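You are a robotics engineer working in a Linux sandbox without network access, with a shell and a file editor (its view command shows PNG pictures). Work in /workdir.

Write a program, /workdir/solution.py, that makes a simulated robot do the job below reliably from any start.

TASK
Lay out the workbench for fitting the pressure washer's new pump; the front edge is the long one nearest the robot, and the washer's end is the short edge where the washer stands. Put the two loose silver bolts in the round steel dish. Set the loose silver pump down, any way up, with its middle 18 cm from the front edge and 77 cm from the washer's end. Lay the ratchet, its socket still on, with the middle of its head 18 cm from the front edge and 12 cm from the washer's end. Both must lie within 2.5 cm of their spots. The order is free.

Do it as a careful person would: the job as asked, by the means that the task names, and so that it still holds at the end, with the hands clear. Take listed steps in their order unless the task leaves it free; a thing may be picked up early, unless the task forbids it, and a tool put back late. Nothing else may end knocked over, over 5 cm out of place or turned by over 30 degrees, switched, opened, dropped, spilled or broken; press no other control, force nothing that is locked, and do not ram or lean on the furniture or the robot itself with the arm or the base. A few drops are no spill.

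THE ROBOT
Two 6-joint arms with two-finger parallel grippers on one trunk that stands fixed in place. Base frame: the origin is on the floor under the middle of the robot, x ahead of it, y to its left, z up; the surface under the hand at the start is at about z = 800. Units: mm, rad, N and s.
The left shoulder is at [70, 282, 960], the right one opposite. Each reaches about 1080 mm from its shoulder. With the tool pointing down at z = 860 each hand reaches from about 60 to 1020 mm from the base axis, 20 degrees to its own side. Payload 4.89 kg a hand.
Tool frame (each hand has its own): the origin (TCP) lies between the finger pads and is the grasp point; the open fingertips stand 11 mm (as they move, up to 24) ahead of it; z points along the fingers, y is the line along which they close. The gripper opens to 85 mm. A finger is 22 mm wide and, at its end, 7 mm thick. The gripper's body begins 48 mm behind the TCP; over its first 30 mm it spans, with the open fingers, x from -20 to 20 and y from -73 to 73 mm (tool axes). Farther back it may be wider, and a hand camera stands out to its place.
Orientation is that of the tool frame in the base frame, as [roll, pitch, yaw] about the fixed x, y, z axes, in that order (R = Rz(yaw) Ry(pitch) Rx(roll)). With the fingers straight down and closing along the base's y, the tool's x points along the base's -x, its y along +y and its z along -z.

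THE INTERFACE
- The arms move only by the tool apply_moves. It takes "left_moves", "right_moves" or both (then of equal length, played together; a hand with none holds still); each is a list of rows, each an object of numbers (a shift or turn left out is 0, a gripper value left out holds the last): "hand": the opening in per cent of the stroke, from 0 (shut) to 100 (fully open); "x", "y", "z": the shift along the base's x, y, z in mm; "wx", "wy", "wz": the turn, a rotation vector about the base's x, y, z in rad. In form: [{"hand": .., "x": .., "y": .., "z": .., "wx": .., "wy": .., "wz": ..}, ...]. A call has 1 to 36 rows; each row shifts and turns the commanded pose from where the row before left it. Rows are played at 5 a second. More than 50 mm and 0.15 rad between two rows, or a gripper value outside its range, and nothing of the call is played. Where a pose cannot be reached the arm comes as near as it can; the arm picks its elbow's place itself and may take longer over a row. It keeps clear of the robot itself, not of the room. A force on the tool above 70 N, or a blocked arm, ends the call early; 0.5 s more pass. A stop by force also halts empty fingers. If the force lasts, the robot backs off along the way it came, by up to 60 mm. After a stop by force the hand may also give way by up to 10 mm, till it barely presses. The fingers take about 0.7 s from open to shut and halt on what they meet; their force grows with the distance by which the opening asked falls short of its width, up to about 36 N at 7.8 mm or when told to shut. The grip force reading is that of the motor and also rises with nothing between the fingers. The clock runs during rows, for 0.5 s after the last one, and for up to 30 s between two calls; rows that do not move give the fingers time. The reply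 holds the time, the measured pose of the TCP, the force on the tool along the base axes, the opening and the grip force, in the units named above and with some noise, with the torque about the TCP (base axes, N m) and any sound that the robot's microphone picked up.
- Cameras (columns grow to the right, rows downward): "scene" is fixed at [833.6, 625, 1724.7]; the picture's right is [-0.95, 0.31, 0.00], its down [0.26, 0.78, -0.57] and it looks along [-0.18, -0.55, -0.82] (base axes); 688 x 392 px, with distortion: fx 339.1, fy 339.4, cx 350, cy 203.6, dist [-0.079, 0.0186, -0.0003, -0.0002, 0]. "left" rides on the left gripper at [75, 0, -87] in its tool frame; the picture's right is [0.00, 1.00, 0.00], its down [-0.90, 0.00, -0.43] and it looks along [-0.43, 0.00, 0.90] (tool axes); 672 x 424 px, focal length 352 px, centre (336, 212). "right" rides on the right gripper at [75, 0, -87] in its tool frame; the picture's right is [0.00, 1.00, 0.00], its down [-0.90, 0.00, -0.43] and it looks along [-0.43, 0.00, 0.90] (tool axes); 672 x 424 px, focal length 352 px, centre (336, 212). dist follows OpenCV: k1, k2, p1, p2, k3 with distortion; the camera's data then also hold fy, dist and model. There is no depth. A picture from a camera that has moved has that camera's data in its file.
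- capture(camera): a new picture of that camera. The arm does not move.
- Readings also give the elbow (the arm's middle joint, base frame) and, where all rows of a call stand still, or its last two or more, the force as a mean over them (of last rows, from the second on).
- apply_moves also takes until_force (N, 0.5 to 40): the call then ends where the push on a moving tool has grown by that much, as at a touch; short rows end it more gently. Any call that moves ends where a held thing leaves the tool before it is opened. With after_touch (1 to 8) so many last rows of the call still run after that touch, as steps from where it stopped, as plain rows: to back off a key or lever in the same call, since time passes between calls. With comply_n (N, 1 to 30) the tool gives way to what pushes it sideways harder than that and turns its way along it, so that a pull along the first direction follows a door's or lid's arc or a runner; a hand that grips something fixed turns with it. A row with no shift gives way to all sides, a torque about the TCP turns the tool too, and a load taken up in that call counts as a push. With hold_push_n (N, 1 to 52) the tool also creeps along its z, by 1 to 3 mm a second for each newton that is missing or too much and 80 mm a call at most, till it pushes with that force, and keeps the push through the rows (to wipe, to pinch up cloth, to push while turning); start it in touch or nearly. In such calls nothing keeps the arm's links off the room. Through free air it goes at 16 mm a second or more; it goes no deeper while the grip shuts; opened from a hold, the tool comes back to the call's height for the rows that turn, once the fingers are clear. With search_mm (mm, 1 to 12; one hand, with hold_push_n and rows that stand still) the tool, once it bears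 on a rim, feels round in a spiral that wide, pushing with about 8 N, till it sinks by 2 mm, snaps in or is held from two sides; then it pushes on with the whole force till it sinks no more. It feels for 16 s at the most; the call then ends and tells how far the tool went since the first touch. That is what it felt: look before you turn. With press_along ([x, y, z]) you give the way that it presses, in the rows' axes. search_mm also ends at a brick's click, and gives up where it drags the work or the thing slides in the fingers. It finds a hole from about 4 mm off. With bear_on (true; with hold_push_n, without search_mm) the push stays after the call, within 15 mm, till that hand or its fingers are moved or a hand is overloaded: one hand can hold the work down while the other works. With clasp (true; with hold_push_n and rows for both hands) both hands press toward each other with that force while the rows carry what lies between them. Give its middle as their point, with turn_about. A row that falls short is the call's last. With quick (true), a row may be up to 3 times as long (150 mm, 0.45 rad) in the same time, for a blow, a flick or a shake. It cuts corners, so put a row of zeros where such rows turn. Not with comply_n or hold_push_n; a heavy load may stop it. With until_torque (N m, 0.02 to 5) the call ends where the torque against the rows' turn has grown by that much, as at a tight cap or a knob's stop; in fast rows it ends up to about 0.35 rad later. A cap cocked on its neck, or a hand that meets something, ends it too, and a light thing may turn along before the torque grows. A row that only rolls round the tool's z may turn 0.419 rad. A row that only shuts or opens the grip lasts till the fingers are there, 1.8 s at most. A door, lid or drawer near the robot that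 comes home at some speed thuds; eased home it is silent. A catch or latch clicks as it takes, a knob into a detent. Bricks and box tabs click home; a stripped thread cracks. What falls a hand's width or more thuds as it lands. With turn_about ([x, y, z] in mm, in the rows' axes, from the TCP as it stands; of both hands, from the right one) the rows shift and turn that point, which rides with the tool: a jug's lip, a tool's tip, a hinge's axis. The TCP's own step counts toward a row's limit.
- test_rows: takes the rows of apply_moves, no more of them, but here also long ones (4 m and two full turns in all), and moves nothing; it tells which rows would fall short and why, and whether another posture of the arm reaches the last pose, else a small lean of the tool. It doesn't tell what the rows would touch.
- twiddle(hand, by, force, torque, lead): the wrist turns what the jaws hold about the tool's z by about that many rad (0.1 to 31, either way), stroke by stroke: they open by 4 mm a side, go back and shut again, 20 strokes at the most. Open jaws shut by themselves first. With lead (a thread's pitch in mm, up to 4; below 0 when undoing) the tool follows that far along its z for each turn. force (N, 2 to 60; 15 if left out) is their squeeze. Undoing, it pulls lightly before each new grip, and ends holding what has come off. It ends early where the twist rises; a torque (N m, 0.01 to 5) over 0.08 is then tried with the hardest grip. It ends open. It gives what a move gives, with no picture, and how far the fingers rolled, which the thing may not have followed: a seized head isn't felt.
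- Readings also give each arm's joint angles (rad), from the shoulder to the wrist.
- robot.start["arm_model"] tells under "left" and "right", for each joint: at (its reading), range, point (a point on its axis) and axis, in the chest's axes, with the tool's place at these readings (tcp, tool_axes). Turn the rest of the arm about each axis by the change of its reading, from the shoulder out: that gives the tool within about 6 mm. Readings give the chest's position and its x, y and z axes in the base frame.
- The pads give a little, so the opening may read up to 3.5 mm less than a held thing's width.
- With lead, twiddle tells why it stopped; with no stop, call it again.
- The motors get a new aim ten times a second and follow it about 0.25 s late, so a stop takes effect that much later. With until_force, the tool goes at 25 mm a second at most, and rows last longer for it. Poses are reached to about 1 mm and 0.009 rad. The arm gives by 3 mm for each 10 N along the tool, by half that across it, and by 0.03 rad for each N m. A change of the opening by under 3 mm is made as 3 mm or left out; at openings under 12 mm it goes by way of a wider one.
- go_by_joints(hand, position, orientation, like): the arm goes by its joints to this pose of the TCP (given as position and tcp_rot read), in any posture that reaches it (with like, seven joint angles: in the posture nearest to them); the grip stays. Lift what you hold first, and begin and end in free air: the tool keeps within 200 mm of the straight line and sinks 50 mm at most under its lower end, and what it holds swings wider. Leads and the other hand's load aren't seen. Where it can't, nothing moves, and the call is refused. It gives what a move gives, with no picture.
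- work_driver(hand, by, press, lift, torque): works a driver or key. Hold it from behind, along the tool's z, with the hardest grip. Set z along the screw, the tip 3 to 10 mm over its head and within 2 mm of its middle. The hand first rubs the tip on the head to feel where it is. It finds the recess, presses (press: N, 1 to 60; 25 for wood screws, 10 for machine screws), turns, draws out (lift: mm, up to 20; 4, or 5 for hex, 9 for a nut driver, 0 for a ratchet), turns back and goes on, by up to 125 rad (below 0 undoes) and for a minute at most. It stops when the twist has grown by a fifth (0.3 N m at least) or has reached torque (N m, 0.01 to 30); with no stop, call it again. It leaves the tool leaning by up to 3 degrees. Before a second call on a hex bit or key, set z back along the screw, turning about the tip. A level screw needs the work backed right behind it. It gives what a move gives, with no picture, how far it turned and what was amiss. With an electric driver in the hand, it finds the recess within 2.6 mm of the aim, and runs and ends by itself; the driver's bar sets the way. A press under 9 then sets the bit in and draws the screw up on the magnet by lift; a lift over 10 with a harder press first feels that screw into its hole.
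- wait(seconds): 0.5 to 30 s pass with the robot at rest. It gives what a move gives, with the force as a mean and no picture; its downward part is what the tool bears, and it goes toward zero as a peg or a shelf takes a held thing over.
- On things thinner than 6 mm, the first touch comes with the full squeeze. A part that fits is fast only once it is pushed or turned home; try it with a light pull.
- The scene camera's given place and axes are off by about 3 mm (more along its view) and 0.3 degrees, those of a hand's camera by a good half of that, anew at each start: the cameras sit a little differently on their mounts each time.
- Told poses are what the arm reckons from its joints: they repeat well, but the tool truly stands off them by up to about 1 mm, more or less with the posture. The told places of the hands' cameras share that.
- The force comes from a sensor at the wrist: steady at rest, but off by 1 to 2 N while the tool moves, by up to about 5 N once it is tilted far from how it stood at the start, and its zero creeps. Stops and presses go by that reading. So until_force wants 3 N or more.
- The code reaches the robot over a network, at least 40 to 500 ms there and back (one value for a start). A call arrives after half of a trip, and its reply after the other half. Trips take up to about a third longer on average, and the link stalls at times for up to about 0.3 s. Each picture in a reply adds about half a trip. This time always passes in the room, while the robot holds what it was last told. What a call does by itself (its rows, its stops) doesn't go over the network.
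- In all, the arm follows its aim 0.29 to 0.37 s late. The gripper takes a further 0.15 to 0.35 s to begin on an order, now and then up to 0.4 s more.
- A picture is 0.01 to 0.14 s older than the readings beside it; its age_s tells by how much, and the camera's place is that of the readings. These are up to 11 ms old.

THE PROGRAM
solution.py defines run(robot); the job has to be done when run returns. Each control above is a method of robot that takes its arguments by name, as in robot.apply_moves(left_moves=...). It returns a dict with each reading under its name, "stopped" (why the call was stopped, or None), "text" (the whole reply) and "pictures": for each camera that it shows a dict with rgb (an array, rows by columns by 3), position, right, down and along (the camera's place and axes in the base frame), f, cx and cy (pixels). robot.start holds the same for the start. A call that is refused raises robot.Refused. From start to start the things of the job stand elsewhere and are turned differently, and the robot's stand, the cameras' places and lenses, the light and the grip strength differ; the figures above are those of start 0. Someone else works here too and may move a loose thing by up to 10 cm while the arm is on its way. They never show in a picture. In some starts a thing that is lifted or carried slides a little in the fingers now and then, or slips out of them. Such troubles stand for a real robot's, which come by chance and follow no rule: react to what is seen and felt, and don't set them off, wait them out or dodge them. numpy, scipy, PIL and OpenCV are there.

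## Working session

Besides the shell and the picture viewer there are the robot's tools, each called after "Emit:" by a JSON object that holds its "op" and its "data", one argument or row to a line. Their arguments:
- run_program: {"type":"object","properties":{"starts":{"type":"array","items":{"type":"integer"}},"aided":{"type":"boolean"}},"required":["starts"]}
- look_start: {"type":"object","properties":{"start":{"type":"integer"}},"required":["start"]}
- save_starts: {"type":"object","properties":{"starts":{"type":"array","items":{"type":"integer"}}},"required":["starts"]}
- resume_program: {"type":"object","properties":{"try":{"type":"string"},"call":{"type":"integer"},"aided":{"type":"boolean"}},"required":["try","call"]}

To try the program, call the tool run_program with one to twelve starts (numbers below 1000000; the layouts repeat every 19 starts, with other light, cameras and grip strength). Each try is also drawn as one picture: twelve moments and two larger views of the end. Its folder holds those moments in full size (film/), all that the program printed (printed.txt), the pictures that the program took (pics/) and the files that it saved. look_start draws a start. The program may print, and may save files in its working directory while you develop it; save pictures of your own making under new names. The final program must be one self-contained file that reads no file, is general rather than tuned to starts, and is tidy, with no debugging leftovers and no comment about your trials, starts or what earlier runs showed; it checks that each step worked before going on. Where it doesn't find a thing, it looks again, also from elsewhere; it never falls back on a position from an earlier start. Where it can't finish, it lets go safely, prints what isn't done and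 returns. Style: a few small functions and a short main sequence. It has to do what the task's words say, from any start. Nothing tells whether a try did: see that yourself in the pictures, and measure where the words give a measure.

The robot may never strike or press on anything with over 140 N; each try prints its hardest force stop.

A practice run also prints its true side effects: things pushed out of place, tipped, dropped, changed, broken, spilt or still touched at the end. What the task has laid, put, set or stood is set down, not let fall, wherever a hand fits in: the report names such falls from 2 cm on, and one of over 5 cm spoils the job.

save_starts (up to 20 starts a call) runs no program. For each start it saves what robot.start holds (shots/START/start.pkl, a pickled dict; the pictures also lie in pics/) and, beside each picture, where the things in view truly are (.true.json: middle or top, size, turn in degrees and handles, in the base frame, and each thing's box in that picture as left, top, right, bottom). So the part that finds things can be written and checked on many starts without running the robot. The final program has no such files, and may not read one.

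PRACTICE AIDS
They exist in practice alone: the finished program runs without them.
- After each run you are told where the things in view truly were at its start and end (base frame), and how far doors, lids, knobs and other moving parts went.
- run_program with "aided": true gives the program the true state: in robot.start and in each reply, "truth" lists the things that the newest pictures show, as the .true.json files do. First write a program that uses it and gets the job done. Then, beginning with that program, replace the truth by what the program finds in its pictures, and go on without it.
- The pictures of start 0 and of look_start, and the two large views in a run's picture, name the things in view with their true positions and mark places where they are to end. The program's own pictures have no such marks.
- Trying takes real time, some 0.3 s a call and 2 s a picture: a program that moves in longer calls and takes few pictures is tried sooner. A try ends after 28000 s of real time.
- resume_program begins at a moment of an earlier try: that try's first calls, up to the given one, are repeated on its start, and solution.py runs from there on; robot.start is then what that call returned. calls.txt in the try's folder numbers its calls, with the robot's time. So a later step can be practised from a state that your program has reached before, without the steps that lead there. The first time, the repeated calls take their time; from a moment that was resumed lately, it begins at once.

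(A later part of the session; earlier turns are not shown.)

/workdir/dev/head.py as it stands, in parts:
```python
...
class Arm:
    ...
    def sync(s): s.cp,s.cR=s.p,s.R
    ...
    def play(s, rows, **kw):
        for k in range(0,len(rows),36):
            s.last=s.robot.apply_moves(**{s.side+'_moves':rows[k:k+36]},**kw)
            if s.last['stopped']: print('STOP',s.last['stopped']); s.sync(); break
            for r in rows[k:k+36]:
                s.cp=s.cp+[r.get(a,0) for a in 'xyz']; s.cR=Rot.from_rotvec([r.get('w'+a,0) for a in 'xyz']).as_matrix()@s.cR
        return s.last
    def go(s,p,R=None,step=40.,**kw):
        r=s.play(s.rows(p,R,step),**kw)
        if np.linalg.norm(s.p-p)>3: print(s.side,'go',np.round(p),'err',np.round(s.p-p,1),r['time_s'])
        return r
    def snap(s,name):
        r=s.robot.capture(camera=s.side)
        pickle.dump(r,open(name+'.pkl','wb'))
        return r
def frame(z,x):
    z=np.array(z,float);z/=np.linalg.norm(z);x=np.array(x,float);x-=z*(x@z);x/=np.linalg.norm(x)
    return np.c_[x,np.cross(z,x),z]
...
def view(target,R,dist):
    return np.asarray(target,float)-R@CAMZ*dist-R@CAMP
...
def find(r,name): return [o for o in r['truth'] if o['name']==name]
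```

Emit:
{"op": "run_program", "data": {
  "starts": [0,2,3,4,7,9],
  "aided": true
}}

```text
start 0: the program ran to its end; ended at 30 s after 21 calls; force stops 0; side effects: none; picture: runs/004_start0/film.png
truly, at the start (base frame, mm): pump bolt middle [845.0, 337.0, 806.0], turned -138.0 degrees; steel parts dish middle [615.0, 124.0, 821.0], turned 89.0 degrees; pump bolt middle [932.0, 367.0, 806.0], turned 30.0 degrees; new pump middle [560.0, -65.0, 868.0], turned -83.0 degrees; workbench top [882.0, -274.0, 800.0], turned -90.0 degrees; ratchet middle [990.0, 324.0, 813.0], turned -126.0 degrees; new pump drive sleeve middle [569.0, -52.0, 919.0], turned to 35.0 degrees (shut 0.0, open 360.0); new pump inlet nut middle [468.0, -108.0, 832.0], turned to 16.7 degrees (shut 0.0, open 360.0); new pump soap barb middle [525.0, 11.0, 852.0], slid to 0.0 (shut 0.0, open 0.0); hose coupler middle [943.0, 296.0, 1169.0], turned -135.0 degrees
truly, at the end (base frame, mm): pump bolt middle [845.0, 337.0, 806.0], turned -138.0 degrees; steel parts dish middle [615.0, 124.0, 821.0], turned 89.0 degrees; pump bolt middle [932.0, 367.0, 806.0], turned 30.0 degrees; new pump middle [548.0, -14.0, 868.0], turned -83.0 degrees; workbench top [882.0, -274.0, 800.0], turned -90.0 degrees; ratchet middle [990.0, 324.0, 813.0], turned -126.0 degrees; new pump drive sleeve middle [558.0, -1.0, 919.0], turned to 35.0 degrees (shut 0.0, open 360.0); new pump soap barb middle [513.0, 61.0, 852.0], slid to 0.0 (shut 0.0, open 0.0); new pump inlet nut middle [457.0, -58.0, 832.0], turned to 31.0 degrees (shut 0.0, open 360.0); right washer wheel middle [885.0, 36.0, 953.0], turned to 0.0 degrees (shut 0.0, open 360.0); hose coupler middle [943.0, 296.0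, 1169.0], turned -135.0 degrees; socket middle [865.0, -270.0, 813.0], turned -115.0 degrees; socket middle [928.0, 269.0, 817.0], turned -126.0 degrees
truly, parts that move: new pump drive sleeve turns from 0 (shut) to 360 (open) degrees: 35 at the start, 35 to 35 on the way, 35 at the end; new pump inlet nut turns from 0 (shut) to 360 (open) degrees: 16.7 at the start, 16.7 to 31 on the way, 31 at the end; new pump soap barb slides from 0 (shut) to 0 (open) mm: 0 at the start, 0 to 0 on the way, 0 at the end; right washer wheel turns from 0 (shut) to 360 (open) degrees: 0 at the start, 0 to 0 on the way, 0 at the end
    pump [560.0, -65.0, 868.0] -83.0 [0.18, 0.23, 0.96]
    pump [560.0, -65.0, 868.0] -83.0 [0.18, 0.23, 0.96]
    pump [560.0, -65.0, 868.0] -83.0 [0.18, 0.23, 0.96]
in 9.2 [595.2, -48.1, 927.0] F [1.4, -0.3, 0.9] T [0.1, 0.15, -0.05] w 85.1 0.1 
shut 11.2 [595.2, -47.6, 927.4] F [2.2, 2.6, 1.0] T [0.07, 0.1, -0.06] w 81.5 35.2 
    pump [559.0, -65.0, 868.0] -83.0 [0.18, 0.23, 0.96]
lift 14.7 [594.9, -48.7, 939.3] F [2.1, -0.8, -10.3] T [0.31, -0.06, 0.06] w 75.9 33.7 
    pump [558.0, -65.0, 870.0] -82.0 [0.04, 0.17, 0.98]
STOP stopped in row 9 (right hand): the held thing left the tool; the commanded pose is now the measured one
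carry 18.2 [596.4, -101.2, 944.4] F [0.3, 0.5, 0.1] T [0.01, 0.02, -0.06] w 52.1 35.4 stopped in row 9 (right hand): the held thing left the tool; the commanded pose is now the measured one
    pump [543.0, -118.0, 869.0] -85.0 [0.05, 0.15, 0.99]
carry 22.9 [596.4, 0.2, 942.7] F [2.0, -7.1, -2.4] T [-0.14, 0.19, 0.54] w 52.1 34.6 
    pump [541.0, -18.0, 869.0] -85.0 [0.09, 0.17, 0.98]
STOP stopped in row 9 (right hand): the force on the tool changed by as much as was asked; the commanded pose now lies on the row's line, as far along as the tool got
lower 25.4 [598.9, 1.8, 941.3] F [4.1, -2.7, 1.4] T [0.06, -0.07, 0.27] w 52.1 35.1 stopped in row 9 (right hand): the force on the tool changed by as much as was asked; the commanded pose now lies on the row's line, as far along as the tool got
open 28.0 [599.0, 2.2, 941.1] F [1.1, 2.1, -0.2] T [0.0, 0.05, -0.07] w 85.1 0.3 
    pump [548.0, -14.0, 868.0] -83.0 [0.18, 0.23, 0.96]

start 2: the program ran to its end; ended at 31 s after 21 calls; force stops 0; side effects: none; picture: runs/004_start2/film.png
truly, at the start (base frame, mm): pump bolt middle [845.0, 287.0, 806.0], turned -138.0 degrees; steel parts dish middle [567.0, 72.0, 821.0], turned -28.0 degrees; pump bolt middle [932.0, 317.0, 806.0], turned 30.0 degrees; new pump middle [591.0, -219.0, 869.0], turned -86.0 degrees; workbench top [882.0, -324.0, 800.0], turned -90.0 degrees; ratchet middle [990.0, 274.0, 813.0], turned -126.0 degrees; new pump drive sleeve middle [595.0, -210.0, 921.0], turned to 35.0 degrees (shut 0.0, open 360.0); new pump inlet nut middle [503.0, -257.0, 820.0], turned to 18.7 degrees (shut 0.0, open 360.0); hose coupler middle [943.0, 246.0, 1169.0], turned -135.0 degrees; right washer wheel middle [885.0, -14.0, 953.0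], turned to 0.0 degrees (shut 0.0, open 360.0); socket middle [865.0, -320.0, 813.0], turned -115.0 degrees
truly, at the end (base frame, mm): pump bolt middle [845.0, 287.0, 806.0], turned -138.0 degrees; steel parts dish middle [567.0, 72.0, 821.0], turned -28.0 degrees; pump bolt middle [932.0, 317.0, 806.0], turned 30.0 degrees; new pump middle [570.0, -227.0, 869.0], turned -86.0 degrees; workbench top [882.0, -324.0, 800.0], turned -90.0 degrees; ratchet middle [990.0, 274.0, 813.0], turned -126.0 degrees; new pump drive sleeve middle [574.0, -218.0, 922.0], turned to 35.0 degrees (shut 0.0, open 360.0); new pump soap barb middle [539.0, -150.0, 855.0], slid to 0.0 (shut 0.0, open 0.0); right washer wheel middle [885.0, -14.0, 953.0], turned to 0.0 degrees (shut 0.0, open 360.0); socket middle [865.0, -320.0, 813.0], turned -115.0 degrees; socket middle [869.0, -356.0, 813.0], turned -95.0 degrees; socket middle [865.0, -392.0, 813.0], turned -75.0 degrees; socket middle [869.0, -428.0, 813.0], turned -55.0 degrees; hose coupler middle [943.0, 246.0, 1169.0], turned -135.0 degrees; extension bar middle [752.0, -550.0, 807.0], turned 2.0 degrees
truly, parts that move: new pump drive sleeve turns from 0 (shut) to 360 (open) degrees: 35 at the start, 35 to 35 on the way, 35 at the end; new pump inlet nut turns from 0 (shut) to 360 (open) degrees: 18.7 at the start, 18.7 to 32.2 on the way, 30.8 at the end; right washer wheel turns from 0 (shut) to 360 (open) degrees: 0 at the start, 0 to 0 on the way, 0 at the end; new pump soap barb slides from 0 (shut) to 0 (open) mm: 0 at the start, 0 to 0 on the way, 0 at the end
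    pump [591.0, -219.0, 869.0] -86.0 [0.07, 0.16, 0.99]
    pump [591.0, -219.0, 869.0] -86.0 [0.07, 0.16, 0.99]
    pump [591.0, -219.0, 869.0] -86.0 [0.07, 0.16, 0.99]
in 8.7 [618.8, -207.0, 933.6] F [0.4, -0.2, 0.0] T [0.03, 0.05, 0.01] w 85.2 0.1 
shut 10.7 [618.9, -206.8, 933.7] F [0.2, -0.1, -0.1] T [-0.08, -0.01, 0.05] w 82.0 38.5 
    pump [591.0, -219.0, 869.0] -86.0 [0.07, 0.16, 0.99]
lift 14.1 [619.8, -206.9, 944.3] F [2.0, 1.4, -14.7] T [-0.05, -0.2, -0.06] w 77.6 32.4 
    pump [588.0, -221.0, 872.0] -86.0 [0.0, 0.17, 0.99]
STOP stopped in row 19 (right hand): the held thing left the tool; the commanded pose is now the measured one
carry 19.0 [621.2, -311.7, 955.9] F [1.0, 1.2, -6.7] T [0.4, -0.12, -0.42] w 52.0 34.9 stopped in row 19 (right hand): the held thing left the tool; the commanded pose is now the measured one
    pump [570.0, -327.0, 869.0] -88.0 [0.06, 0.15, 0.99]
carry 23.6 [621.4, -209.6, 955.6] F [0.7, -7.0, -5.9] T [0.11, -0.01, 0.55] w 52.0 38.7 
    pump [570.0, -227.0, 869.0] -86.0 [0.06, 0.15, 0.99]
STOP stopped in row 7 (right hand): the force on the tool changed by as much as was asked; the commanded pose now lies on the row's line, as far along as the tool got
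lower 25.7 [621.2, -208.9, 956.2] F [-0.4, -4.3, -10.5] T [0.25, -0.09, 0.38] w 52.0 38.3 stopped in row 7 (right hand): the force on the tool changed by as much as was asked; the commanded pose now lies on the row's line, as far along as the tool got
open 29.1 [620.5, -208.6, 956.3] F [0.1, 0.0, 0.3] T [0.0, 0.02, 0.02] w 85.2 0.0 
    pump [570.0, -227.0, 869.0] -86.0 [0.06, 0.15, 0.99]

start 3: the program ran to its end; ended at 31 s after 21 calls; force stops 0; side effects: none; picture: runs/004_start3/film.png
truly, at the start (base frame, mm): pump bolt middle [845.0, 288.0, 806.0], turned -138.0 degrees; steel parts dish middle [563.0, 87.0, 821.0], turned -110.0 degrees; pump bolt middle [932.0, 318.0, 806.0], turned 30.0 degrees; new pump middle [602.0, -185.0, 869.0], turned -86.0 degrees; workbench top [883.0, -323.0, 800.0], turned -90.0 degrees; ratchet middle [990.0, 274.0, 813.0], turned -126.0 degrees; new pump drive sleeve middle [606.0, -176.0, 921.0], turned to 35.0 degrees (shut 0.0, open 360.0); new pump inlet nut middle [514.0, -223.0, 820.0], turned to 18.8 degrees (shut 0.0, open 360.0); hose coupler middle [943.0, 246.0, 1169.0], turned -135.0 degrees; socket middle [928.0, 220.0, 817.0], turned -126.0 degrees; right washer wheel middle [885.0, -13.0, 953.0], turned to 0.0 degrees (shut 0.0, open 360.0)
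truly, at the end (base frame, mm): pump bolt middle [845.0, 288.0, 806.0], turned -138.0 degrees; steel parts dish middle [563.0, 87.0, 821.0], turned -110.0 degrees; pump bolt middle [932.0, 318.0, 806.0], turned 30.0 degrees; new pump middle [579.0, -217.0, 869.0], turned -83.0 degrees; workbench top [883.0, -323.0, 800.0], turned -90.0 degrees; ratchet middle [990.0, 274.0, 813.0], turned -126.0 degrees; new pump drive sleeve middle [582.0, -208.0, 922.0], turned to 35.0 degrees (shut 0.0, open 360.0); new pump soap barb middle [543.0, -142.0, 855.0], slid to 0.0 (shut 0.0, open 0.0); new pump inlet nut middle [494.0, -260.0, 818.0], turned to 30.9 degrees (shut 0.0, open 360.0); right washer wheel middle [885.0, -13.0, 953.0], turned to 0.0 degrees (shut 0.0, open 360.0); socket middle [865.0, -320.0, 813.0], turned -115.0 degrees; socket middle [869.0, -356.0, 813.0], turned -95.0 degrees; hose coupler middle [943.0, 246.0, 1169.0], turned -135.0 degrees; extension bar middle [752.0, -550.0, 807.0], turned 2.0 degrees
truly, parts that move: new pump drive sleeve turns from 0 (shut) to 360 (open) degrees: 35 at the start, 35 to 35 on the way, 35 at the end; new pump inlet nut turns from 0 (shut) to 360 (open) degrees: 18.8 at the start, 18.8 to 32.2 on the way, 30.9 at the end; right washer wheel turns from 0 (shut) to 360 (open) degrees: 0 at the start, 0 to 0 on the way, 0 at the end; new pump soap barb slides from 0 (shut) to 0 (open) mm: 0 at the start, 0 to 0 on the way, 0 at the end
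    pump [602.0, -185.0, 869.0] -86.0 [0.07, 0.16, 0.99]
    pump [602.0, -185.0, 869.0] -86.0 [0.07, 0.16, 0.99]
    pump [602.0, -185.0, 869.0] -86.0 [0.07, 0.16, 0.99]
in 10.3 [630.1, -172.8, 933.3] F [0.3, 0.6, -0.4] T [-0.08, 0.07, -0.04] w 85.3 0.1 
shut 12.7 [630.3, -172.5, 933.4] F [1.2, 3.6, -0.4] T [-0.07, 0.04, -0.04] w 81.6 32.6 
    pump [602.0, -185.0, 869.0] -86.0 [0.07, 0.16, 0.99]
lift 16.6 [630.7, -172.9, 945.1] F [2.4, 2.0, -13.1] T [-0.11, -0.16, -0.04] w 76.4 29.7 
    pump [597.0, -188.0, 872.0] -86.0 [0.01, 0.17, 0.99]
STOP stopped in row 8 (right hand): the held thing left the tool; the commanded pose is now the measured one
carry 19.7 [630.5, -219.3, 948.7] F [0.3, 1.6, -1.7] T [-0.11, 0.0, -0.27] w 63.6 31.8 stopped in row 8 (right hand): the held thing left the tool; the commanded pose is now the measured one
    pump [583.0, -234.0, 869.0] -95.0 [0.08, 0.14, 0.99]
STOP stopped in row 5 (right hand): the held thing left the tool; the commanded pose is now the measured one
carry 22.8 [632.0, -197.1, 949.7] F [0.5, 0.1, 0.2] T [-0.1, -0.04, -0.07] w 51.7 32.7 stopped in row 5 (right hand): the held thing left the tool; the commanded pose is now the measured one
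    pump [580.0, -216.0, 869.0] -82.0 [0.06, 0.16, 0.98]
STOP stopped in row 7 (right hand): the force on the tool changed by as much as was asked; the commanded pose now lies on the row's line, as far along as the tool got
lower 25.5 [632.9, -196.6, 949.5] F [1.7, 0.2, 1.1] T [0.02, -0.07, -0.03] w 51.7 32.4 stopped in row 7 (right hand): the force on the tool changed by as much as was asked; the commanded pose now lies on the row's line, as far along as the tool got
open 27.9 [631.4, -197.2, 949.4] F [-0.1, 0.8, -0.4] T [-0.11, 0.02, -0.02] w 85.3 0.1 
    pump [579.0, -217.0, 869.0] -83.0 [0.05, 0.15, 0.99]

start 4: the program ran to its end; ended at 30 s after 21 calls; force stops 0; side effects: none; picture: runs/004_start4/film.png
truly, at the start (base frame, mm): pump bolt middle [845.0, 287.0, 806.0], turned -138.0 degrees; steel parts dish middle [577.0, 18.0, 821.0], turned -11.0 degrees; pump bolt middle [932.0, 317.0, 806.0], turned 30.0 degrees; new pump middle [596.0, -222.0, 869.0], turned -86.0 degrees; workbench top [882.0, -324.0, 800.0], turned -90.0 degrees; ratchet middle [990.0, 274.0, 813.0], turned -126.0 degrees; new pump drive sleeve middle [599.0, -213.0, 921.0], turned to 35.0 degrees (shut 0.0, open 360.0); new pump soap barb middle [564.0, -145.0, 855.0], slid to 0.0 (shut 0.0, open 0.0); new pump inlet nut middle [508.0, -260.0, 820.0], turned to 18.7 degrees (shut 0.0, open 360.0); hose coupler middle [943.0, 246.0, 1169.0], turned -135.0 degrees; right washer wheel middle [885.0, -14.0, 953.0], turned to 0.0 degrees (shut 0.0, open 360.0)
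truly, at the end (base frame, mm): pump bolt middle [845.0, 287.0, 806.0], turned -138.0 degrees; steel parts dish middle [577.0, 18.0, 821.0], turned -11.0 degrees; pump bolt middle [932.0, 317.0, 806.0], turned 30.0 degrees; new pump middle [591.0, -226.0, 869.0], turned -84.0 degrees; workbench top [882.0, -324.0, 800.0], turned -90.0 degrees; ratchet middle [990.0, 274.0, 813.0], turned -126.0 degrees; new pump drive sleeve middle [593.0, -218.0, 922.0], turned to 35.0 degrees (shut 0.0, open 360.0); new pump inlet nut middle [505.0, -268.0, 818.0], turned to 31.0 degrees (shut 0.0, open 360.0); right washer wheel middle [885.0, -14.0, 953.0], turned to 0.0 degrees (shut 0.0, open 360.0); socket middle [865.0, -320.0, 813.0], turned -115.0 degrees; socket middle [869.0, -356.0, 813.0], turned -95.0 degrees; hose coupler middle [943.0, 246.0, 1169.0], turned -135.0 degrees; extension bar middle [752.0, -550.0, 807.0], turned 2.0 degrees
truly, parts that move: new pump drive sleeve turns from 0 (shut) to 360 (open) degrees: 35 at the start, 35 to 35 on the way, 35 at the end; new pump soap barb slides from 0 (shut) to 0 (open) mm: 0 at the start, 0 to 0 on the way, 0 at the end; new pump inlet nut turns from 0 (shut) to 360 (open) degrees: 18.7 at the start, 18.7 to 32.1 on the way, 31 at the end; right washer wheel turns from 0 (shut) to 360 (open) degrees: 0 at the start, 0 to 0 on the way, 0 at the end
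    pump [596.0, -222.0, 869.0] -86.0 [0.07, 0.16, 0.99]
    pump [596.0, -222.0, 869.0] -86.0 [0.07, 0.16, 0.99]
    pump [596.0, -222.0, 869.0] -86.0 [0.07, 0.16, 0.99]
in 9.1 [623.5, -210.4, 933.6] F [0.3, 0.0, -0.3] T [0.01, 0.06, 0.0] w 85.2 0.1 
shut 11.0 [623.7, -209.4, 933.8] F [0.1, 0.3, 2.8] T [-0.1, 0.02, 0.02] w 82.0 24.9 
    pump [596.0, -222.0, 869.0] -86.0 [0.07, 0.16, 0.99]
lift 14.4 [624.1, -210.1, 948.1] F [0.2, 0.7, -19.7] T [0.06, -0.29, -0.04] w 81.6 23.3 
    pump [604.0, -222.0, 880.0] -86.0 [-0.08, 0.15, 0.99]
carry 19.1 [624.3, -314.2, 948.1] F [0.8, 1.5, -18.9] T [-0.08, -0.21, -0.07] w 80.8 21.2 
    pump [601.0, -325.0, 879.0] -88.0 [-0.04, 0.12, 0.99]
carry 23.7 [624.5, -211.0, 949.0] F [0.7, -4.4, -10.0] T [0.09, -0.11, 0.31] w 76.5 21.3 
    pump [591.0, -227.0, 872.0] -83.0 [0.0, 0.17, 0.99]
STOP stopped in row 8 (right hand): the force on the tool changed by as much as was asked; the commanded pose now lies on the row's line, as far along as the tool got
lower 25.9 [627.3, -211.1, 946.1] F [0.3, 1.2, -14.7] T [0.02, -0.24, -0.01] w 75.6 20.0 stopped in row 8 (right hand): the force on the tool changed by as much as was asked; the commanded pose now lies on the row's line, as far along as the tool got
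open 27.8 [627.0, -211.4, 947.8] F [0.0, 0.0, 0.1] T [0.01, 0.01, 0.02] w 85.2 0.1 
    pump [591.0, -226.0, 869.0] -84.0 [0.05, 0.15, 0.99]

start 7: the program ran to its end; ended at 29 s after 21 calls; force stops 0; side effects: none; picture: runs/004_start7/film.png
truly, at the start (base frame, mm): pump bolt middle [845.0, 287.0, 806.0], turned -138.0 degrees; steel parts dish middle [595.0, 18.0, 821.0], turned -109.0 degrees; pump bolt middle [932.0, 317.0, 806.0], turned 30.0 degrees; new pump middle [593.0, -195.0, 869.0], turned -86.0 degrees; workbench top [882.0, -324.0, 800.0], turned -90.0 degrees; ratchet middle [990.0, 274.0, 813.0], turned -126.0 degrees; new pump drive sleeve middle [596.0, -186.0, 921.0], turned to 35.0 degrees (shut 0.0, open 360.0); new pump inlet nut middle [505.0, -233.0, 820.0], turned to 18.8 degrees (shut 0.0, open 360.0); right washer wheel middle [885.0, -14.0, 953.0], turned to 0.0 degrees (shut 0.0, open 360.0); socket middle [865.0, -320.0, 813.0], turned -115.0 degrees; socket middle [869.0, -356.0, 813.0], turned -95.0 degrees; socket middle [865.0, -392.0, 813.0], turned -75.0 degrees; extension bar middle [752.0, -550.0, 807.0], turned 2.0 degrees; hose coupler middle [943.0, 246.0, 1169.0], turned -135.0 degrees
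truly, at the end (base frame, mm): pump bolt middle [845.0, 287.0, 806.0], turned -138.0 degrees; steel parts dish middle [595.0, 18.0, 821.0], turned -109.0 degrees; pump bolt middle [932.0, 317.0, 806.0], turned 30.0 degrees; new pump middle [575.0, -295.0, 869.0], turned -86.0 degrees; workbench top [882.0, -324.0, 800.0], turned -90.0 degrees; ratchet middle [990.0, 274.0, 813.0], turned -126.0 degrees; new pump drive sleeve middle [578.0, -286.0, 922.0], turned to 35.0 degrees (shut 0.0, open 360.0); new pump soap barb middle [544.0, -217.0, 855.0], slid to 0.0 (shut 0.0, open 0.0); new pump inlet nut middle [487.0, -332.0, 818.0], turned to 31.0 degrees (shut 0.0, open 360.0); socket middle [865.0, -320.0, 813.0], turned -115.0 degrees; socket middle [869.0, -356.0, 813.0], turned -95.0 degrees; socket middle [865.0, -392.0, 813.0], turned -75.0 degrees; socket middle [869.0, -428.0, 813.0], turned -55.0 degrees; right washer wheel middle [885.0, -14.0, 953.0], turned to 0.0 degrees (shut 0.0, open 360.0); extension bar middle [752.0, -550.0, 807.0], turned 2.0 degrees; spanner middle [600.0, -600.0, 804.0], turned -90.0 degrees
truly, parts that move: new pump drive sleeve turns from 0 (shut) to 360 (open) degrees: 35 at the start, 35 to 35 on the way, 35 at the end; new pump inlet nut turns from 0 (shut) to 360 (open) degrees: 18.8 at the start, 18.8 to 32.8 on the way, 31 at the end; right washer wheel turns from 0 (shut) to 360 (open) degrees: 0 at the start, 0 to 0 on the way, 0 at the end; new pump soap barb slides from 0 (shut) to 0 (open) mm: 0 at the start, 0 to 0 on the way, 0 at the end
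    pump [593.0, -195.0, 869.0] -86.0 [0.07, 0.16, 0.99]
    pump [593.0, -195.0, 869.0] -86.0 [0.07, 0.16, 0.99]
    pump [593.0, -195.0, 869.0] -86.0 [0.07, 0.16, 0.99]
in 9.3 [620.7, -183.1, 933.4] F [-0.1, 0.4, -0.7] T [-0.06, 0.0, 0.02] w 85.1 0.0 
shut 11.2 [620.7, -183.0, 933.5] F [-0.2, 0.5, -0.6] T [0.03, 0.05, -0.02] w 82.1 35.4 
    pump [593.0, -195.0, 869.0] -86.0 [0.07, 0.16, 0.99]
lift 15.5 [621.5, -182.8, 949.8] F [1.4, 0.9, -15.1] T [-0.08, -0.24, -0.02] w 75.2 34.8 
    pump [588.0, -199.0, 873.0] -86.0 [-0.01, 0.18, 0.98]
carry 20.3 [621.2, -286.7, 948.2] F [0.0, 1.7, -16.7] T [-0.07, -0.26, -0.17] w 74.1 30.0 
    pump [581.0, -300.0, 870.0] -89.0 [0.05, 0.15, 0.99]
STOP stopped in row 4 (right hand): the held thing left the tool; the commanded pose is now the measured one
carry 22.1 [625.5, -278.1, 955.2] F [2.1, -0.5, -0.3] T [-0.31, -0.08, -0.1] w 52.0 35.8 stopped in row 4 (right hand): the held thing left the tool; the commanded pose is now the measured one
    pump [575.0, -295.0, 869.0] -86.0 [0.06, 0.15, 0.99]
STOP stopped in row 7 (right hand): the force on the tool changed by as much as was asked; the commanded pose now lies on the row's line, as far along as the tool got
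lower 24.4 [626.3, -277.5, 955.0] F [-1.4, 0.6, -1.8] T [0.06, 0.01, 0.02] w 52.0 35.7 stopped in row 7 (right hand): the force on the tool changed by as much as was asked; the commanded pose now lies on the row's line, as far along as the tool got
open 26.3 [626.3, -277.5, 955.0] F [-0.4, -0.4, -0.6] T [0.01, -0.05, 0.01] w 85.1 0.1 
    pump [575.0, -295.0, 869.0] -86.0 [0.06, 0.15, 0.99]

start 9: the program ran to its end; ended at 33 s after 21 calls; force stops 0; side effects: none; picture: runs/004_start9/film.png
truly, at the start (base frame, mm): pump bolt middle [845.0, 237.0, 806.0], turned -138.0 degrees; steel parts dish middle [562.0, 8.0, 821.0], turned 76.0 degrees; pump bolt middle [932.0, 267.0, 806.0], turned 30.0 degrees; new pump middle [584.0, -225.0, 869.0], turned -86.0 degrees; workbench top [882.0, -374.0, 800.0], turned -90.0 degrees; ratchet middle [990.0, 224.0, 813.0], turned -126.0 degrees; new pump drive sleeve middle [587.0, -216.0, 921.0], turned to 35.0 degrees (shut 0.0, open 360.0); new pump inlet nut middle [496.0, -263.0, 820.0], turned to 18.9 degrees (shut 0.0, open 360.0); new pump soap barb middle [552.0, -148.0, 855.0], slid to 0.0 (shut 0.0, open 0.0); hose coupler middle [943.0, 196.0, 1169.0], turned -135.0 degrees; socket middle [865.0, -370.0, 813.0], turned -115.0 degrees; spanner middle [600.0, -650.0, 804.0], turned -90.0 degrees; extension bar middle [752.0, -600.0, 807.0], turned 2.0 degrees; socket middle [869.0, -406.0, 813.0], turned -95.0 degrees; socket middle [865.0, -442.0, 813.0], turned -75.0 degrees
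truly, at the end (base frame, mm): pump bolt middle [845.0, 237.0, 806.0], turned -138.0 degrees; steel parts dish middle [562.0, 8.0, 821.0], turned 76.0 degrees; pump bolt middle [932.0, 267.0, 806.0], turned 30.0 degrees; new pump middle [566.0, -232.0, 869.0], turned -80.0 degrees; workbench top [882.0, -374.0, 800.0], turned -90.0 degrees; ratchet middle [990.0, 224.0, 813.0], turned -126.0 degrees; new pump drive sleeve middle [568.0, -223.0, 922.0], turned to 35.0 degrees (shut 0.0, open 360.0); new pump soap barb middle [527.0, -158.0, 855.0], slid to 0.0 (shut 0.0, open 0.0); right washer wheel middle [885.0, -64.0, 953.0], turned to 0.0 degrees (shut 0.0, open 360.0); socket middle [865.0, -370.0, 813.0], turned -115.0 degrees; socket middle [865.0, -442.0, 813.0], turned -75.0 degrees; socket middle [869.0, -478.0, 813.0], turned -55.0 degrees; hose coupler middle [943.0, 196.0, 1169.0], turned -135.0 degrees
truly, parts that move: new pump drive sleeve turns from 0 (shut) to 360 (open) degrees: 35 at the start, 35 to 35 on the way, 35 at the end; new pump inlet nut turns from 0 (shut) to 360 (open) degrees: 18.9 at the start, 18.9 to 18.9 on the way, 18.9 at the end; new pump soap barb slides from 0 (shut) to 0 (open) mm: 0 at the start, 0 to 0 on the way, 0 at the end; right washer wheel turns from 0 (shut) to 360 (open) degrees: 0 at the start, 0 to 0 on the way, 0 at the end
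    pump [584.0, -225.0, 869.0] -86.0 [0.07, 0.16, 0.99]
    pump [584.0, -225.0, 869.0] -86.0 [0.07, 0.16, 0.99]
    pump [584.0, -225.0, 869.0] -86.0 [0.07, 0.16, 0.99]
in 9.9 [611.7, -213.3, 933.4] F [0.2, -0.3, -0.7] T [0.04, 0.03, -0.02] w 85.0 0.1 
shut 11.8 [611.8, -212.9, 933.6] F [0.1, -0.3, -0.3] T [0.14, 0.04, -0.04] w 82.3 33.2 
    pump [584.0, -225.0, 869.0] -86.0 [0.07, 0.16, 0.99]
lift 16.1 [612.5, -213.0, 950.7] F [1.9, 0.3, -13.3] T [0.13, -0.22, 0.11] w 76.0 32.0 
    pump [579.0, -229.0, 873.0] -85.0 [-0.02, 0.18, 0.98]
carry 20.9 [612.0, -316.8, 948.2] F [-0.5, 2.1, -16.3] T [0.03, -0.27, -0.2] w 74.5 27.1 
    pump [572.0, -330.0, 870.0] -89.0 [0.05, 0.15, 0.99]
carry 25.6 [612.4, -214.5, 952.6] F [0.4, -6.4, -6.7] T [-0.07, -0.07, 0.42] w 63.2 32.3 
    pump [566.0, -231.0, 869.0] -78.0 [0.04, 0.17, 0.99]
STOP stopped in row 7 (right hand): the force on the tool changed by as much as was asked; the commanded pose now lies on the row's line, as far along as the tool got
lower 27.8 [612.7, -213.8, 953.2] F [-1.4, -3.4, -14.3] T [0.21, -0.12, 0.35] w 63.2 31.8 stopped in row 7 (right hand): the force on the tool changed by as much as was asked; the commanded pose now lies on the row's line, as far along as the tool got
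open 30.6 [611.9, -213.7, 953.6] F [0.1, -0.3, 0.5] T [0.06, 0.04, -0.01] w 85.0 0.1 
    pump [566.0, -232.0, 869.0] -80.0 [0.04, 0.16, 0.99]
```

```bash
cd /workdir; cat >> dev/head.py <<'E'
def pump(r,say=True):
    a,b=find(r,'new pump')[0],find(r,'new pump drive sleeve')[0]
    n=np.array(b['axis']);n/=np.linalg.norm(n)
    if say: print('    pump',a['centre'],a['yaw'],b['axis'])
    o=np.array(a['centre'])+76.3*n
    ey=-np.array([np.cos(np.radians(a['yaw'])),np.sin(np.radians(a['yaw'])),0]);ey[2]=-(ey@n)/n[2]
    ex=np.cross(ey,n);ex/=np.linalg.norm(ex)
    return o,n,ex
E
cat dev/head.py > solution.py; cat >> solution.py <<'E'
def run(robot):
    L,Rr=Arm(robot,'left'),Arm(robot,'right')
    L.go([540,330,1100],D)
    o,n,ex=pump(robot.start,False)
    def brief(r): return '(z%.0f Fx%.0f Fz%.0f w%.1f g%.0f%s)'%(r['right_position'][2],r['right_wrist_force'][0],r['right_wrist_force'][2],r['right_grip_width'],r['right_finger_force'],' STOP' if r['stopped'] else '')
    # name, x of tcp, depth, tilt about closing axis, hand, lift
    for name,x,dz,tilt,hand,lift in [('chord soft',23,9,0,92,18),('chord mid',23,9,0,90,18),('chord tilt',28,3,-35,0,18),('boss',0,-17.5,0,0,16),('tip',96,3,0,0,24),('earbase',50,6,0,0,24)]:
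        Rr.go(view(o,D,260),D); o,n,ex=pump(Rr.snap('p0'),False)
        R=frame(-n,-ex); R=R@Rot.from_euler('y',tilt,degrees=True).as_matrix()
        pre=20 if name.startswith('chord') else 0
        Rr.go(o+ex*(x+pre)+n*60,R)
        if name=='boss': Rr.play([{'hand':60}])
        Rr.go(o+ex*(x+pre)-n*dz,R,step=15)
        r=Rr.go(o+ex*x-n*dz,R,step=5)
        out=[name,brief(r),brief(Rr.play([{'hand':hand}]+[{}]*3))]
        z0=Rr.cp[2]
        for k in range(3): out.append(brief(Rr.play([{'z':lift/9}]*3+[{}]*3)))
        print(*out); pump(Rr.snap(name.replace(' ','_')))
        print('   ',brief(Rr.play([{'y':-5}]*6+[{'y':5}]*6+[{}]*3)))
        Rr.go([*Rr.cp[:2],z0],step=3)
        Rr.play([{'hand':100}]+[{}]*3)
        Rr.go(Rr.cp+ex*pre); Rr.go(Rr.cp+n*70)
E
```

```text
(no output)
```

Emit:
{"op": "run_program", "data": {
  "starts": [7],
  "aided": true
}}

```text
start 7: the program ran to its end; ended at 158 s after 92 calls; force stops 0; side effects: none; picture: runs/005_start7/film.png
truly, at the start (base frame, mm): pump bolt middle [845.0, 287.0, 806.0], turned -138.0 degrees; steel parts dish middle [595.0, 18.0, 821.0], turned -109.0 degrees; pump bolt middle [932.0, 317.0, 806.0], turned 30.0 degrees; new pump middle [593.0, -195.0, 869.0], turned -86.0 degrees; workbench top [882.0, -324.0, 800.0], turned -90.0 degrees; ratchet middle [990.0, 274.0, 813.0], turned -126.0 degrees; new pump drive sleeve middle [596.0, -186.0, 921.0], turned to 35.0 degrees (shut 0.0, open 360.0); new pump inlet nut middle [505.0, -233.0, 820.0], turned to 18.8 degrees (shut 0.0, open 360.0); right washer wheel middle [885.0, -14.0, 953.0], turned to 0.0 degrees (shut 0.0, open 360.0); socket middle [865.0, -320.0, 813.0], turned -115.0 degrees; socket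 middle [869.0, -356.0, 813.0], turned -95.0 degrees; socket middle [865.0, -392.0, 813.0], turned -75.0 degrees; extension bar middle [752.0, -550.0, 807.0], turned 2.0 degrees; hose coupler middle [943.0, 246.0, 1169.0], turned -135.0 degrees
truly, at the end (base frame, mm): pump bolt middle [845.0, 287.0, 806.0], turned -138.0 degrees; steel parts dish middle [595.0, 18.0, 821.0], turned -109.0 degrees; pump bolt middle [932.0, 317.0, 806.0], turned 30.0 degrees; new pump middle [596.0, -227.0, 868.0], turned -84.0 degrees; workbench top [882.0, -324.0, 800.0], turned -90.0 degrees; ratchet middle [990.0, 274.0, 813.0], turned -126.0 degrees; new pump drive sleeve middle [606.0, -215.0, 919.0], turned to 35.0 degrees (shut 0.0, open 360.0); new pump inlet nut middle [504.0, -270.0, 832.0], turned to 30.6 degrees (shut 0.0, open 360.0); socket middle [865.0, -320.0, 813.0], turned -115.0 degrees; right washer wheel middle [885.0, -14.0, 953.0], turned to 0.0 degrees (shut 0.0, open 360.0); socket middle [869.0, -356.0, 813.0], turned -95.0 degrees; socket middle [865.0, -392.0, 813.0], turned -75.0 degrees; extension bar middle [752.0, -550.0, 807.0], turned 2.0 degrees; hose coupler middle [943.0, 246.0, 1169.0], turned -135.0 degrees; spanner middle [600.0, -600.0, 804.0], turned -90.0 degrees
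truly, parts that move: new pump drive sleeve turns from 0 (shut) to 360 (open) degrees: 35 at the start, 35 to 35 on the way, 35 at the end; new pump inlet nut turns from 0 (shut) to 360 (open) degrees: 18.8 at the start, 18.8 to 35.9 on the way, 30.6 at the end; right washer wheel turns from 0 (shut) to 360 (open) degrees: 0 at the start, 0 to 0 on the way, 0 at the end; new pump soap barb slides from 0 (shut) to 0 (open) mm: 0 at the start, 0 to 0 on the way, 0 at the end
STOP stopped in row 6 (right hand): the held thing left the tool; the commanded pose is now the measured one
chord soft (z934 Fx0 Fz-0 w85.1 g0) (z934 Fx0 Fz-0 w82.3 g21) (z934 Fx-1 Fz-18 w82.3 g21) (z944 Fx4 Fz-9 w79.1 g6) (z953 Fx0 Fz-0 w78.0 g1 STOP)
    pump [599.0, -192.0, 868.0] -85.0 [0.18, 0.23, 0.96]
    (z953 Fx5 Fz0 w79.1 g3)
right go [ 621. -182.  933.] err [ 2.2 -0.3 13.1] 23.0
right go [ 641. -181.  932.] err [-0.9  3.6  9.8] 27.6
STOP stopped in row 2 (right hand): the held thing left the tool; the commanded pose is now the measured one
chord mid (z928 Fx0 Fz0 w85.1 g0) (z928 Fx0 Fz0 w83.3 g35) (z928 Fx-2 Fz-15 w83.3 g35) (z934 Fx-2 Fz-18 w82.3 g33) (z942 Fx2 Fz-13 w79.1 g15)
    pump [604.0, -198.0, 872.0] -91.0 [0.02, 0.17, 0.99]
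STOP stopped in row 6 (right hand): the held thing left the tool; the commanded pose is now the measured one
    (z946 Fx1 Fz-2 w76.4 g4 STOP)
STOP stopped in row 6 (right hand): the held thing left the tool; the commanded pose is now the measured one
chord tilt (z939 Fx-1 Fz-1 w84.9 g0) (z939 Fx1 Fz-1 w82.1 g35) (z940 Fx1 Fz-10 w81.7 g33) (z948 Fx2 Fz-8 w75.9 g35) (z961 Fx1 Fz2 w52.0 g36 STOP)
    pump [588.0, -223.0, 869.0] -95.0 [0.08, 0.14, 0.99]
    (z959 Fx1 Fz-0 w52.0 g36)
right go [ 629. -213.  939.] err [ 4.3  0.1 17.6] 73.8
STOP stopped in row 1 (right hand): the held thing left the tool; the commanded pose is now the measured one
boss (z959 Fx2 Fz10 w52.0 g1) (z964 Fx0 Fz-0 w0.0 g29 STOP) (z969 Fx-0 Fz-0 w0.0 g28) (z974 Fx-0 Fz-1 w0.0 g28) (z980 Fx0 Fz-1 w0.0 g28)
    pump [593.0, -224.0, 868.0] -93.0 [0.22, 0.2, 0.96]
    (z980 Fx-0 Fz-0 w0.0 g28)
tip (z918 Fx-0 Fz-0 w85.1 g0) (z919 Fx0 Fz-0 w26.0 g36) (z923 Fx-6 Fz-8 w26.0 g36) (z931 Fx-6 Fz-9 w25.3 g36) (z937 Fx-4 Fz-12 w25.3 g36)
    pump [596.0, -228.0, 870.0] -91.0 [0.05, 0.16, 0.99]
    (z944 Fx2 Fz-6 w23.2 g36)
right go [ 703. -219.  918.] err [ 3.3 -0.3  6.9] 125.5
right go [ 703. -219.  918.] err [ 3.6 -0.1 10.6] 130.3
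earbase (z936 Fx-1 Fz-0 w85.1 g0) (z936 Fx-1 Fz0 w49.9 g36) (z939 Fx-3 Fz-18 w49.9 g35) (z947 Fx-2 Fz-18 w49.7 g34) (z960 Fx-2 Fz-18 w49.7 g34)
    pump [594.0, -229.0, 885.0] -92.0 [-0.12, 0.16, 0.98]
    (z960 Fx-2 Fz-17 w48.3 g29)
right go [ 637. -219.  935.] err [ 4.7 -0.4  9.3] 152.9
right go [ 637. -219.  935.] err [ 4.4 -0.1  9.5] 156.9
```

```bash
cd /workdir; cat dev/head.py > solution.py; cat >> solution.py <<'E'
def run(robot):
    L,Rr=Arm(robot,'left'),Arm(robot,'right')
    L.go([540,330,1100],D)
    o,n,ex=pump(robot.start,False)
    Rr.go(view(o,D,260),D); o,n,ex=pump(Rr.snap('p0'),False)
    R=frame(-n,-ex)
    Rr.go(o+ex*60+n*60,R)
    for dz,xs in [(-2,[22,25,28,32,36,41,46,50,55,62,70,80,90,96,102,108]),(8,[22,25,28,32,36,41,46,50,62,80,104]),(18,[26,32,41,50]),(30,[32,41,50,62])]:
        out=[]
        Rr.go(o+ex*70+n*10,R);Rr.go(o+ex*70-n*dz,R)
        for x in xs[::-1]:
            w=2*np.sqrt(max(0,45**2-(x-11)**2)); adv=13.5*(1-(max(w,50-(x-48)*.5)/85)**2)
            r=Rr.go(o+ex*x-n*(dz-adv),R,step=8,until_force=4)
            if r['stopped']: out.append('x%d blocked'%x); break
            r=Rr.play([{'hand':0}]+[{}])
            out.append('%d:%.1f'%(x-11,r['right_grip_width']))
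            Rr.play([{'hand':100}])
        print('tips',dz+11,*out[::-1]); o,n,ex=pump(Rr.snap('p1'));R=frame(-n,-ex)
E
```

```text
(no output)
```

Emit:
{"op": "run_program", "data": {
  "starts": [7],
  "aided": true
}}

```text
start 7: the program ran to its end; ended at 200 s after 121 calls; force stops 0; side effects: none; picture: runs/006_start7/film.png
truly, at the start (base frame, mm): pump bolt middle [845.0, 287.0, 806.0], turned -138.0 degrees; steel parts dish middle [595.0, 18.0, 821.0], turned -109.0 degrees; pump bolt middle [932.0, 317.0, 806.0], turned 30.0 degrees; new pump middle [593.0, -195.0, 869.0], turned -86.0 degrees; workbench top [882.0, -324.0, 800.0], turned -90.0 degrees; ratchet middle [990.0, 274.0, 813.0], turned -126.0 degrees; new pump drive sleeve middle [596.0, -186.0, 921.0], turned to 35.0 degrees (shut 0.0, open 360.0); new pump inlet nut middle [505.0, -233.0, 820.0], turned to 18.8 degrees (shut 0.0, open 360.0); right washer wheel middle [885.0, -14.0, 953.0], turned to 0.0 degrees (shut 0.0, open 360.0); socket middle [865.0, -320.0, 813.0], turned -115.0 degrees; socket middle [869.0, -356.0, 813.0], turned -95.0 degrees; socket middle [865.0, -392.0, 813.0], turned -75.0 degrees; extension bar middle [752.0, -550.0, 807.0], turned 2.0 degrees; hose coupler middle [943.0, 246.0, 1169.0], turned -135.0 degrees
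truly, at the end (base frame, mm): pump bolt middle [845.0, 287.0, 806.0], turned -138.0 degrees; steel parts dish middle [595.0, 18.0, 821.0], turned -109.0 degrees; pump bolt middle [932.0, 317.0, 806.0], turned 30.0 degrees; new pump middle [547.0, -198.0, 869.0], turned -86.0 degrees; ratchet middle [990.0, 274.0, 813.0], turned -126.0 degrees; new pump drive sleeve middle [551.0, -190.0, 922.0], turned to 35.0 degrees (shut 0.0, open 360.0); new pump inlet nut middle [460.0, -236.0, 818.0], turned to 30.9 degrees (shut 0.0, open 360.0); right washer wheel middle [885.0, -14.0, 953.0], turned to 0.0 degrees (shut 0.0, open 360.0); extension bar middle [752.0, -550.0, 807.0], turned 2.0 degrees; hose coupler middle [943.0, 246.0, 1169.0], turned -135.0 degrees; spanner middle [600.0, -600.0, 804.0], turned -90.0 degrees
truly, parts that move: new pump drive sleeve turns from 0 (shut) to 360 (open) degrees: 35 at the start, 35 to 35 on the way, 35 at the end; new pump inlet nut turns from 0 (shut) to 360 (open) degrees: 18.8 at the start, 18.8 to 31 on the way, 30.9 at the end; right washer wheel turns from 0 (shut) to 360 (open) degrees: 0 at the start, 0 to 0 on the way, 0 at the end
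tips 9 11:52.0 14:52.0 17:52.0 21:52.0 25:52.0 30:51.5 35:48.8 39:46.0 44:43.7 51:39.1 59:34.7 69:30.4 79:26.5 85:23.7 91:20.7 97:16.3
    pump [573.0, -196.0, 869.0] -86.0 [0.06, 0.15, 0.99]
tips 19 11:51.5 14:51.5 17:51.5 21:51.5 25:51.5 30:51.5 35:51.5 39:49.7 51:42.8 69:32.9 93:22.8
    pump [552.0, -198.0, 869.0] -86.0 [0.06, 0.15, 0.99]
tips 29 15:79.1 21:75.2 30:51.5 39:49.7
    pump [550.0, -198.0, 869.0] -86.0 [0.06, 0.15, 0.99]
tips 41 21:74.3 30:51.3 39:49.7 51:42.3
    pump [547.0, -198.0, 869.0] -86.0 [0.06, 0.15, 0.99]
```

```bash
cd /workdir; cat dev/head.py > solution.py; cat >> solution.py <<'E'
def run(robot):
    L,Rr=Arm(robot,'left'),Arm(robot,'right')
    def both(rows,**kw):
        r=robot.apply_moves(left_moves=rows,right_moves=rows,**kw); L.last=Rr.last=r; L.sync(); Rr.sync(); return r
    def brief(r): return ' '.join('(z%.0f F%s w%.1f g%.0f)'%(r[s+'_position'][2],np.round(r[s+'_wrist_force']).astype(int),r[s+'_grip_width'],r[s+'_finger_force']) for s in('left','right'))+(' '+r['stopped'] if r['stopped'] else '')
    top=np.array(find(robot.start,'workbench')[0]['top']); goal=top[:2]+[-412+180,744-770]
    o,n,ex=pump(robot.start,False)
    Rr.go(view(o,D,260),D); o,n,ex=pump(Rr.snap('p0'),False)
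    G={}
    for arm,ang,cam in((Rr,0,-1),(L,126.7,1)):
        e=Rot.from_rotvec(n*np.radians(ang)).apply(ex); t=np.radians(12)
        R=frame(-n*np.cos(t)-e*np.sin(t),e*cam); G[arm]=(o+e*77-n*6,R)
        p=G[arm][0]-R[:,2]*70
        arm.go([*p[:2],max(arm.p[2],p[2])],R); arm.go(p); arm.play([{'hand':75}])
    for arm in G: arm.go(*G[arm],step=15)
    print(brief(both([{'hand':0}]+[{}]*3))); c=pump(Rr.snap('p1'))[0]-76.3*n
    print(brief(both([{'z':2}]*8+[{}]*3))); pump(Rr.snap('p2'))
    d=goal-c[:2]; w=np.sin(np.linspace(0,np.pi,int(np.linalg.norm(d)/9)+4)[1:-1]);w/=w.sum()
    print(brief(both([{'x':d[0]*k,'y':d[1]*k} for k in w]+[{}]*3))); pump(Rr.snap('p3'))
    print(brief(both([{'z':-1.5}]*20,until_force=8)))
    print(brief(both([{'hand':75}]+[{}]*2)))
    both([{'z':15}]*5); pump(Rr.snap('p4')); print('goal',goal)
E
```

```text
(no output)
```

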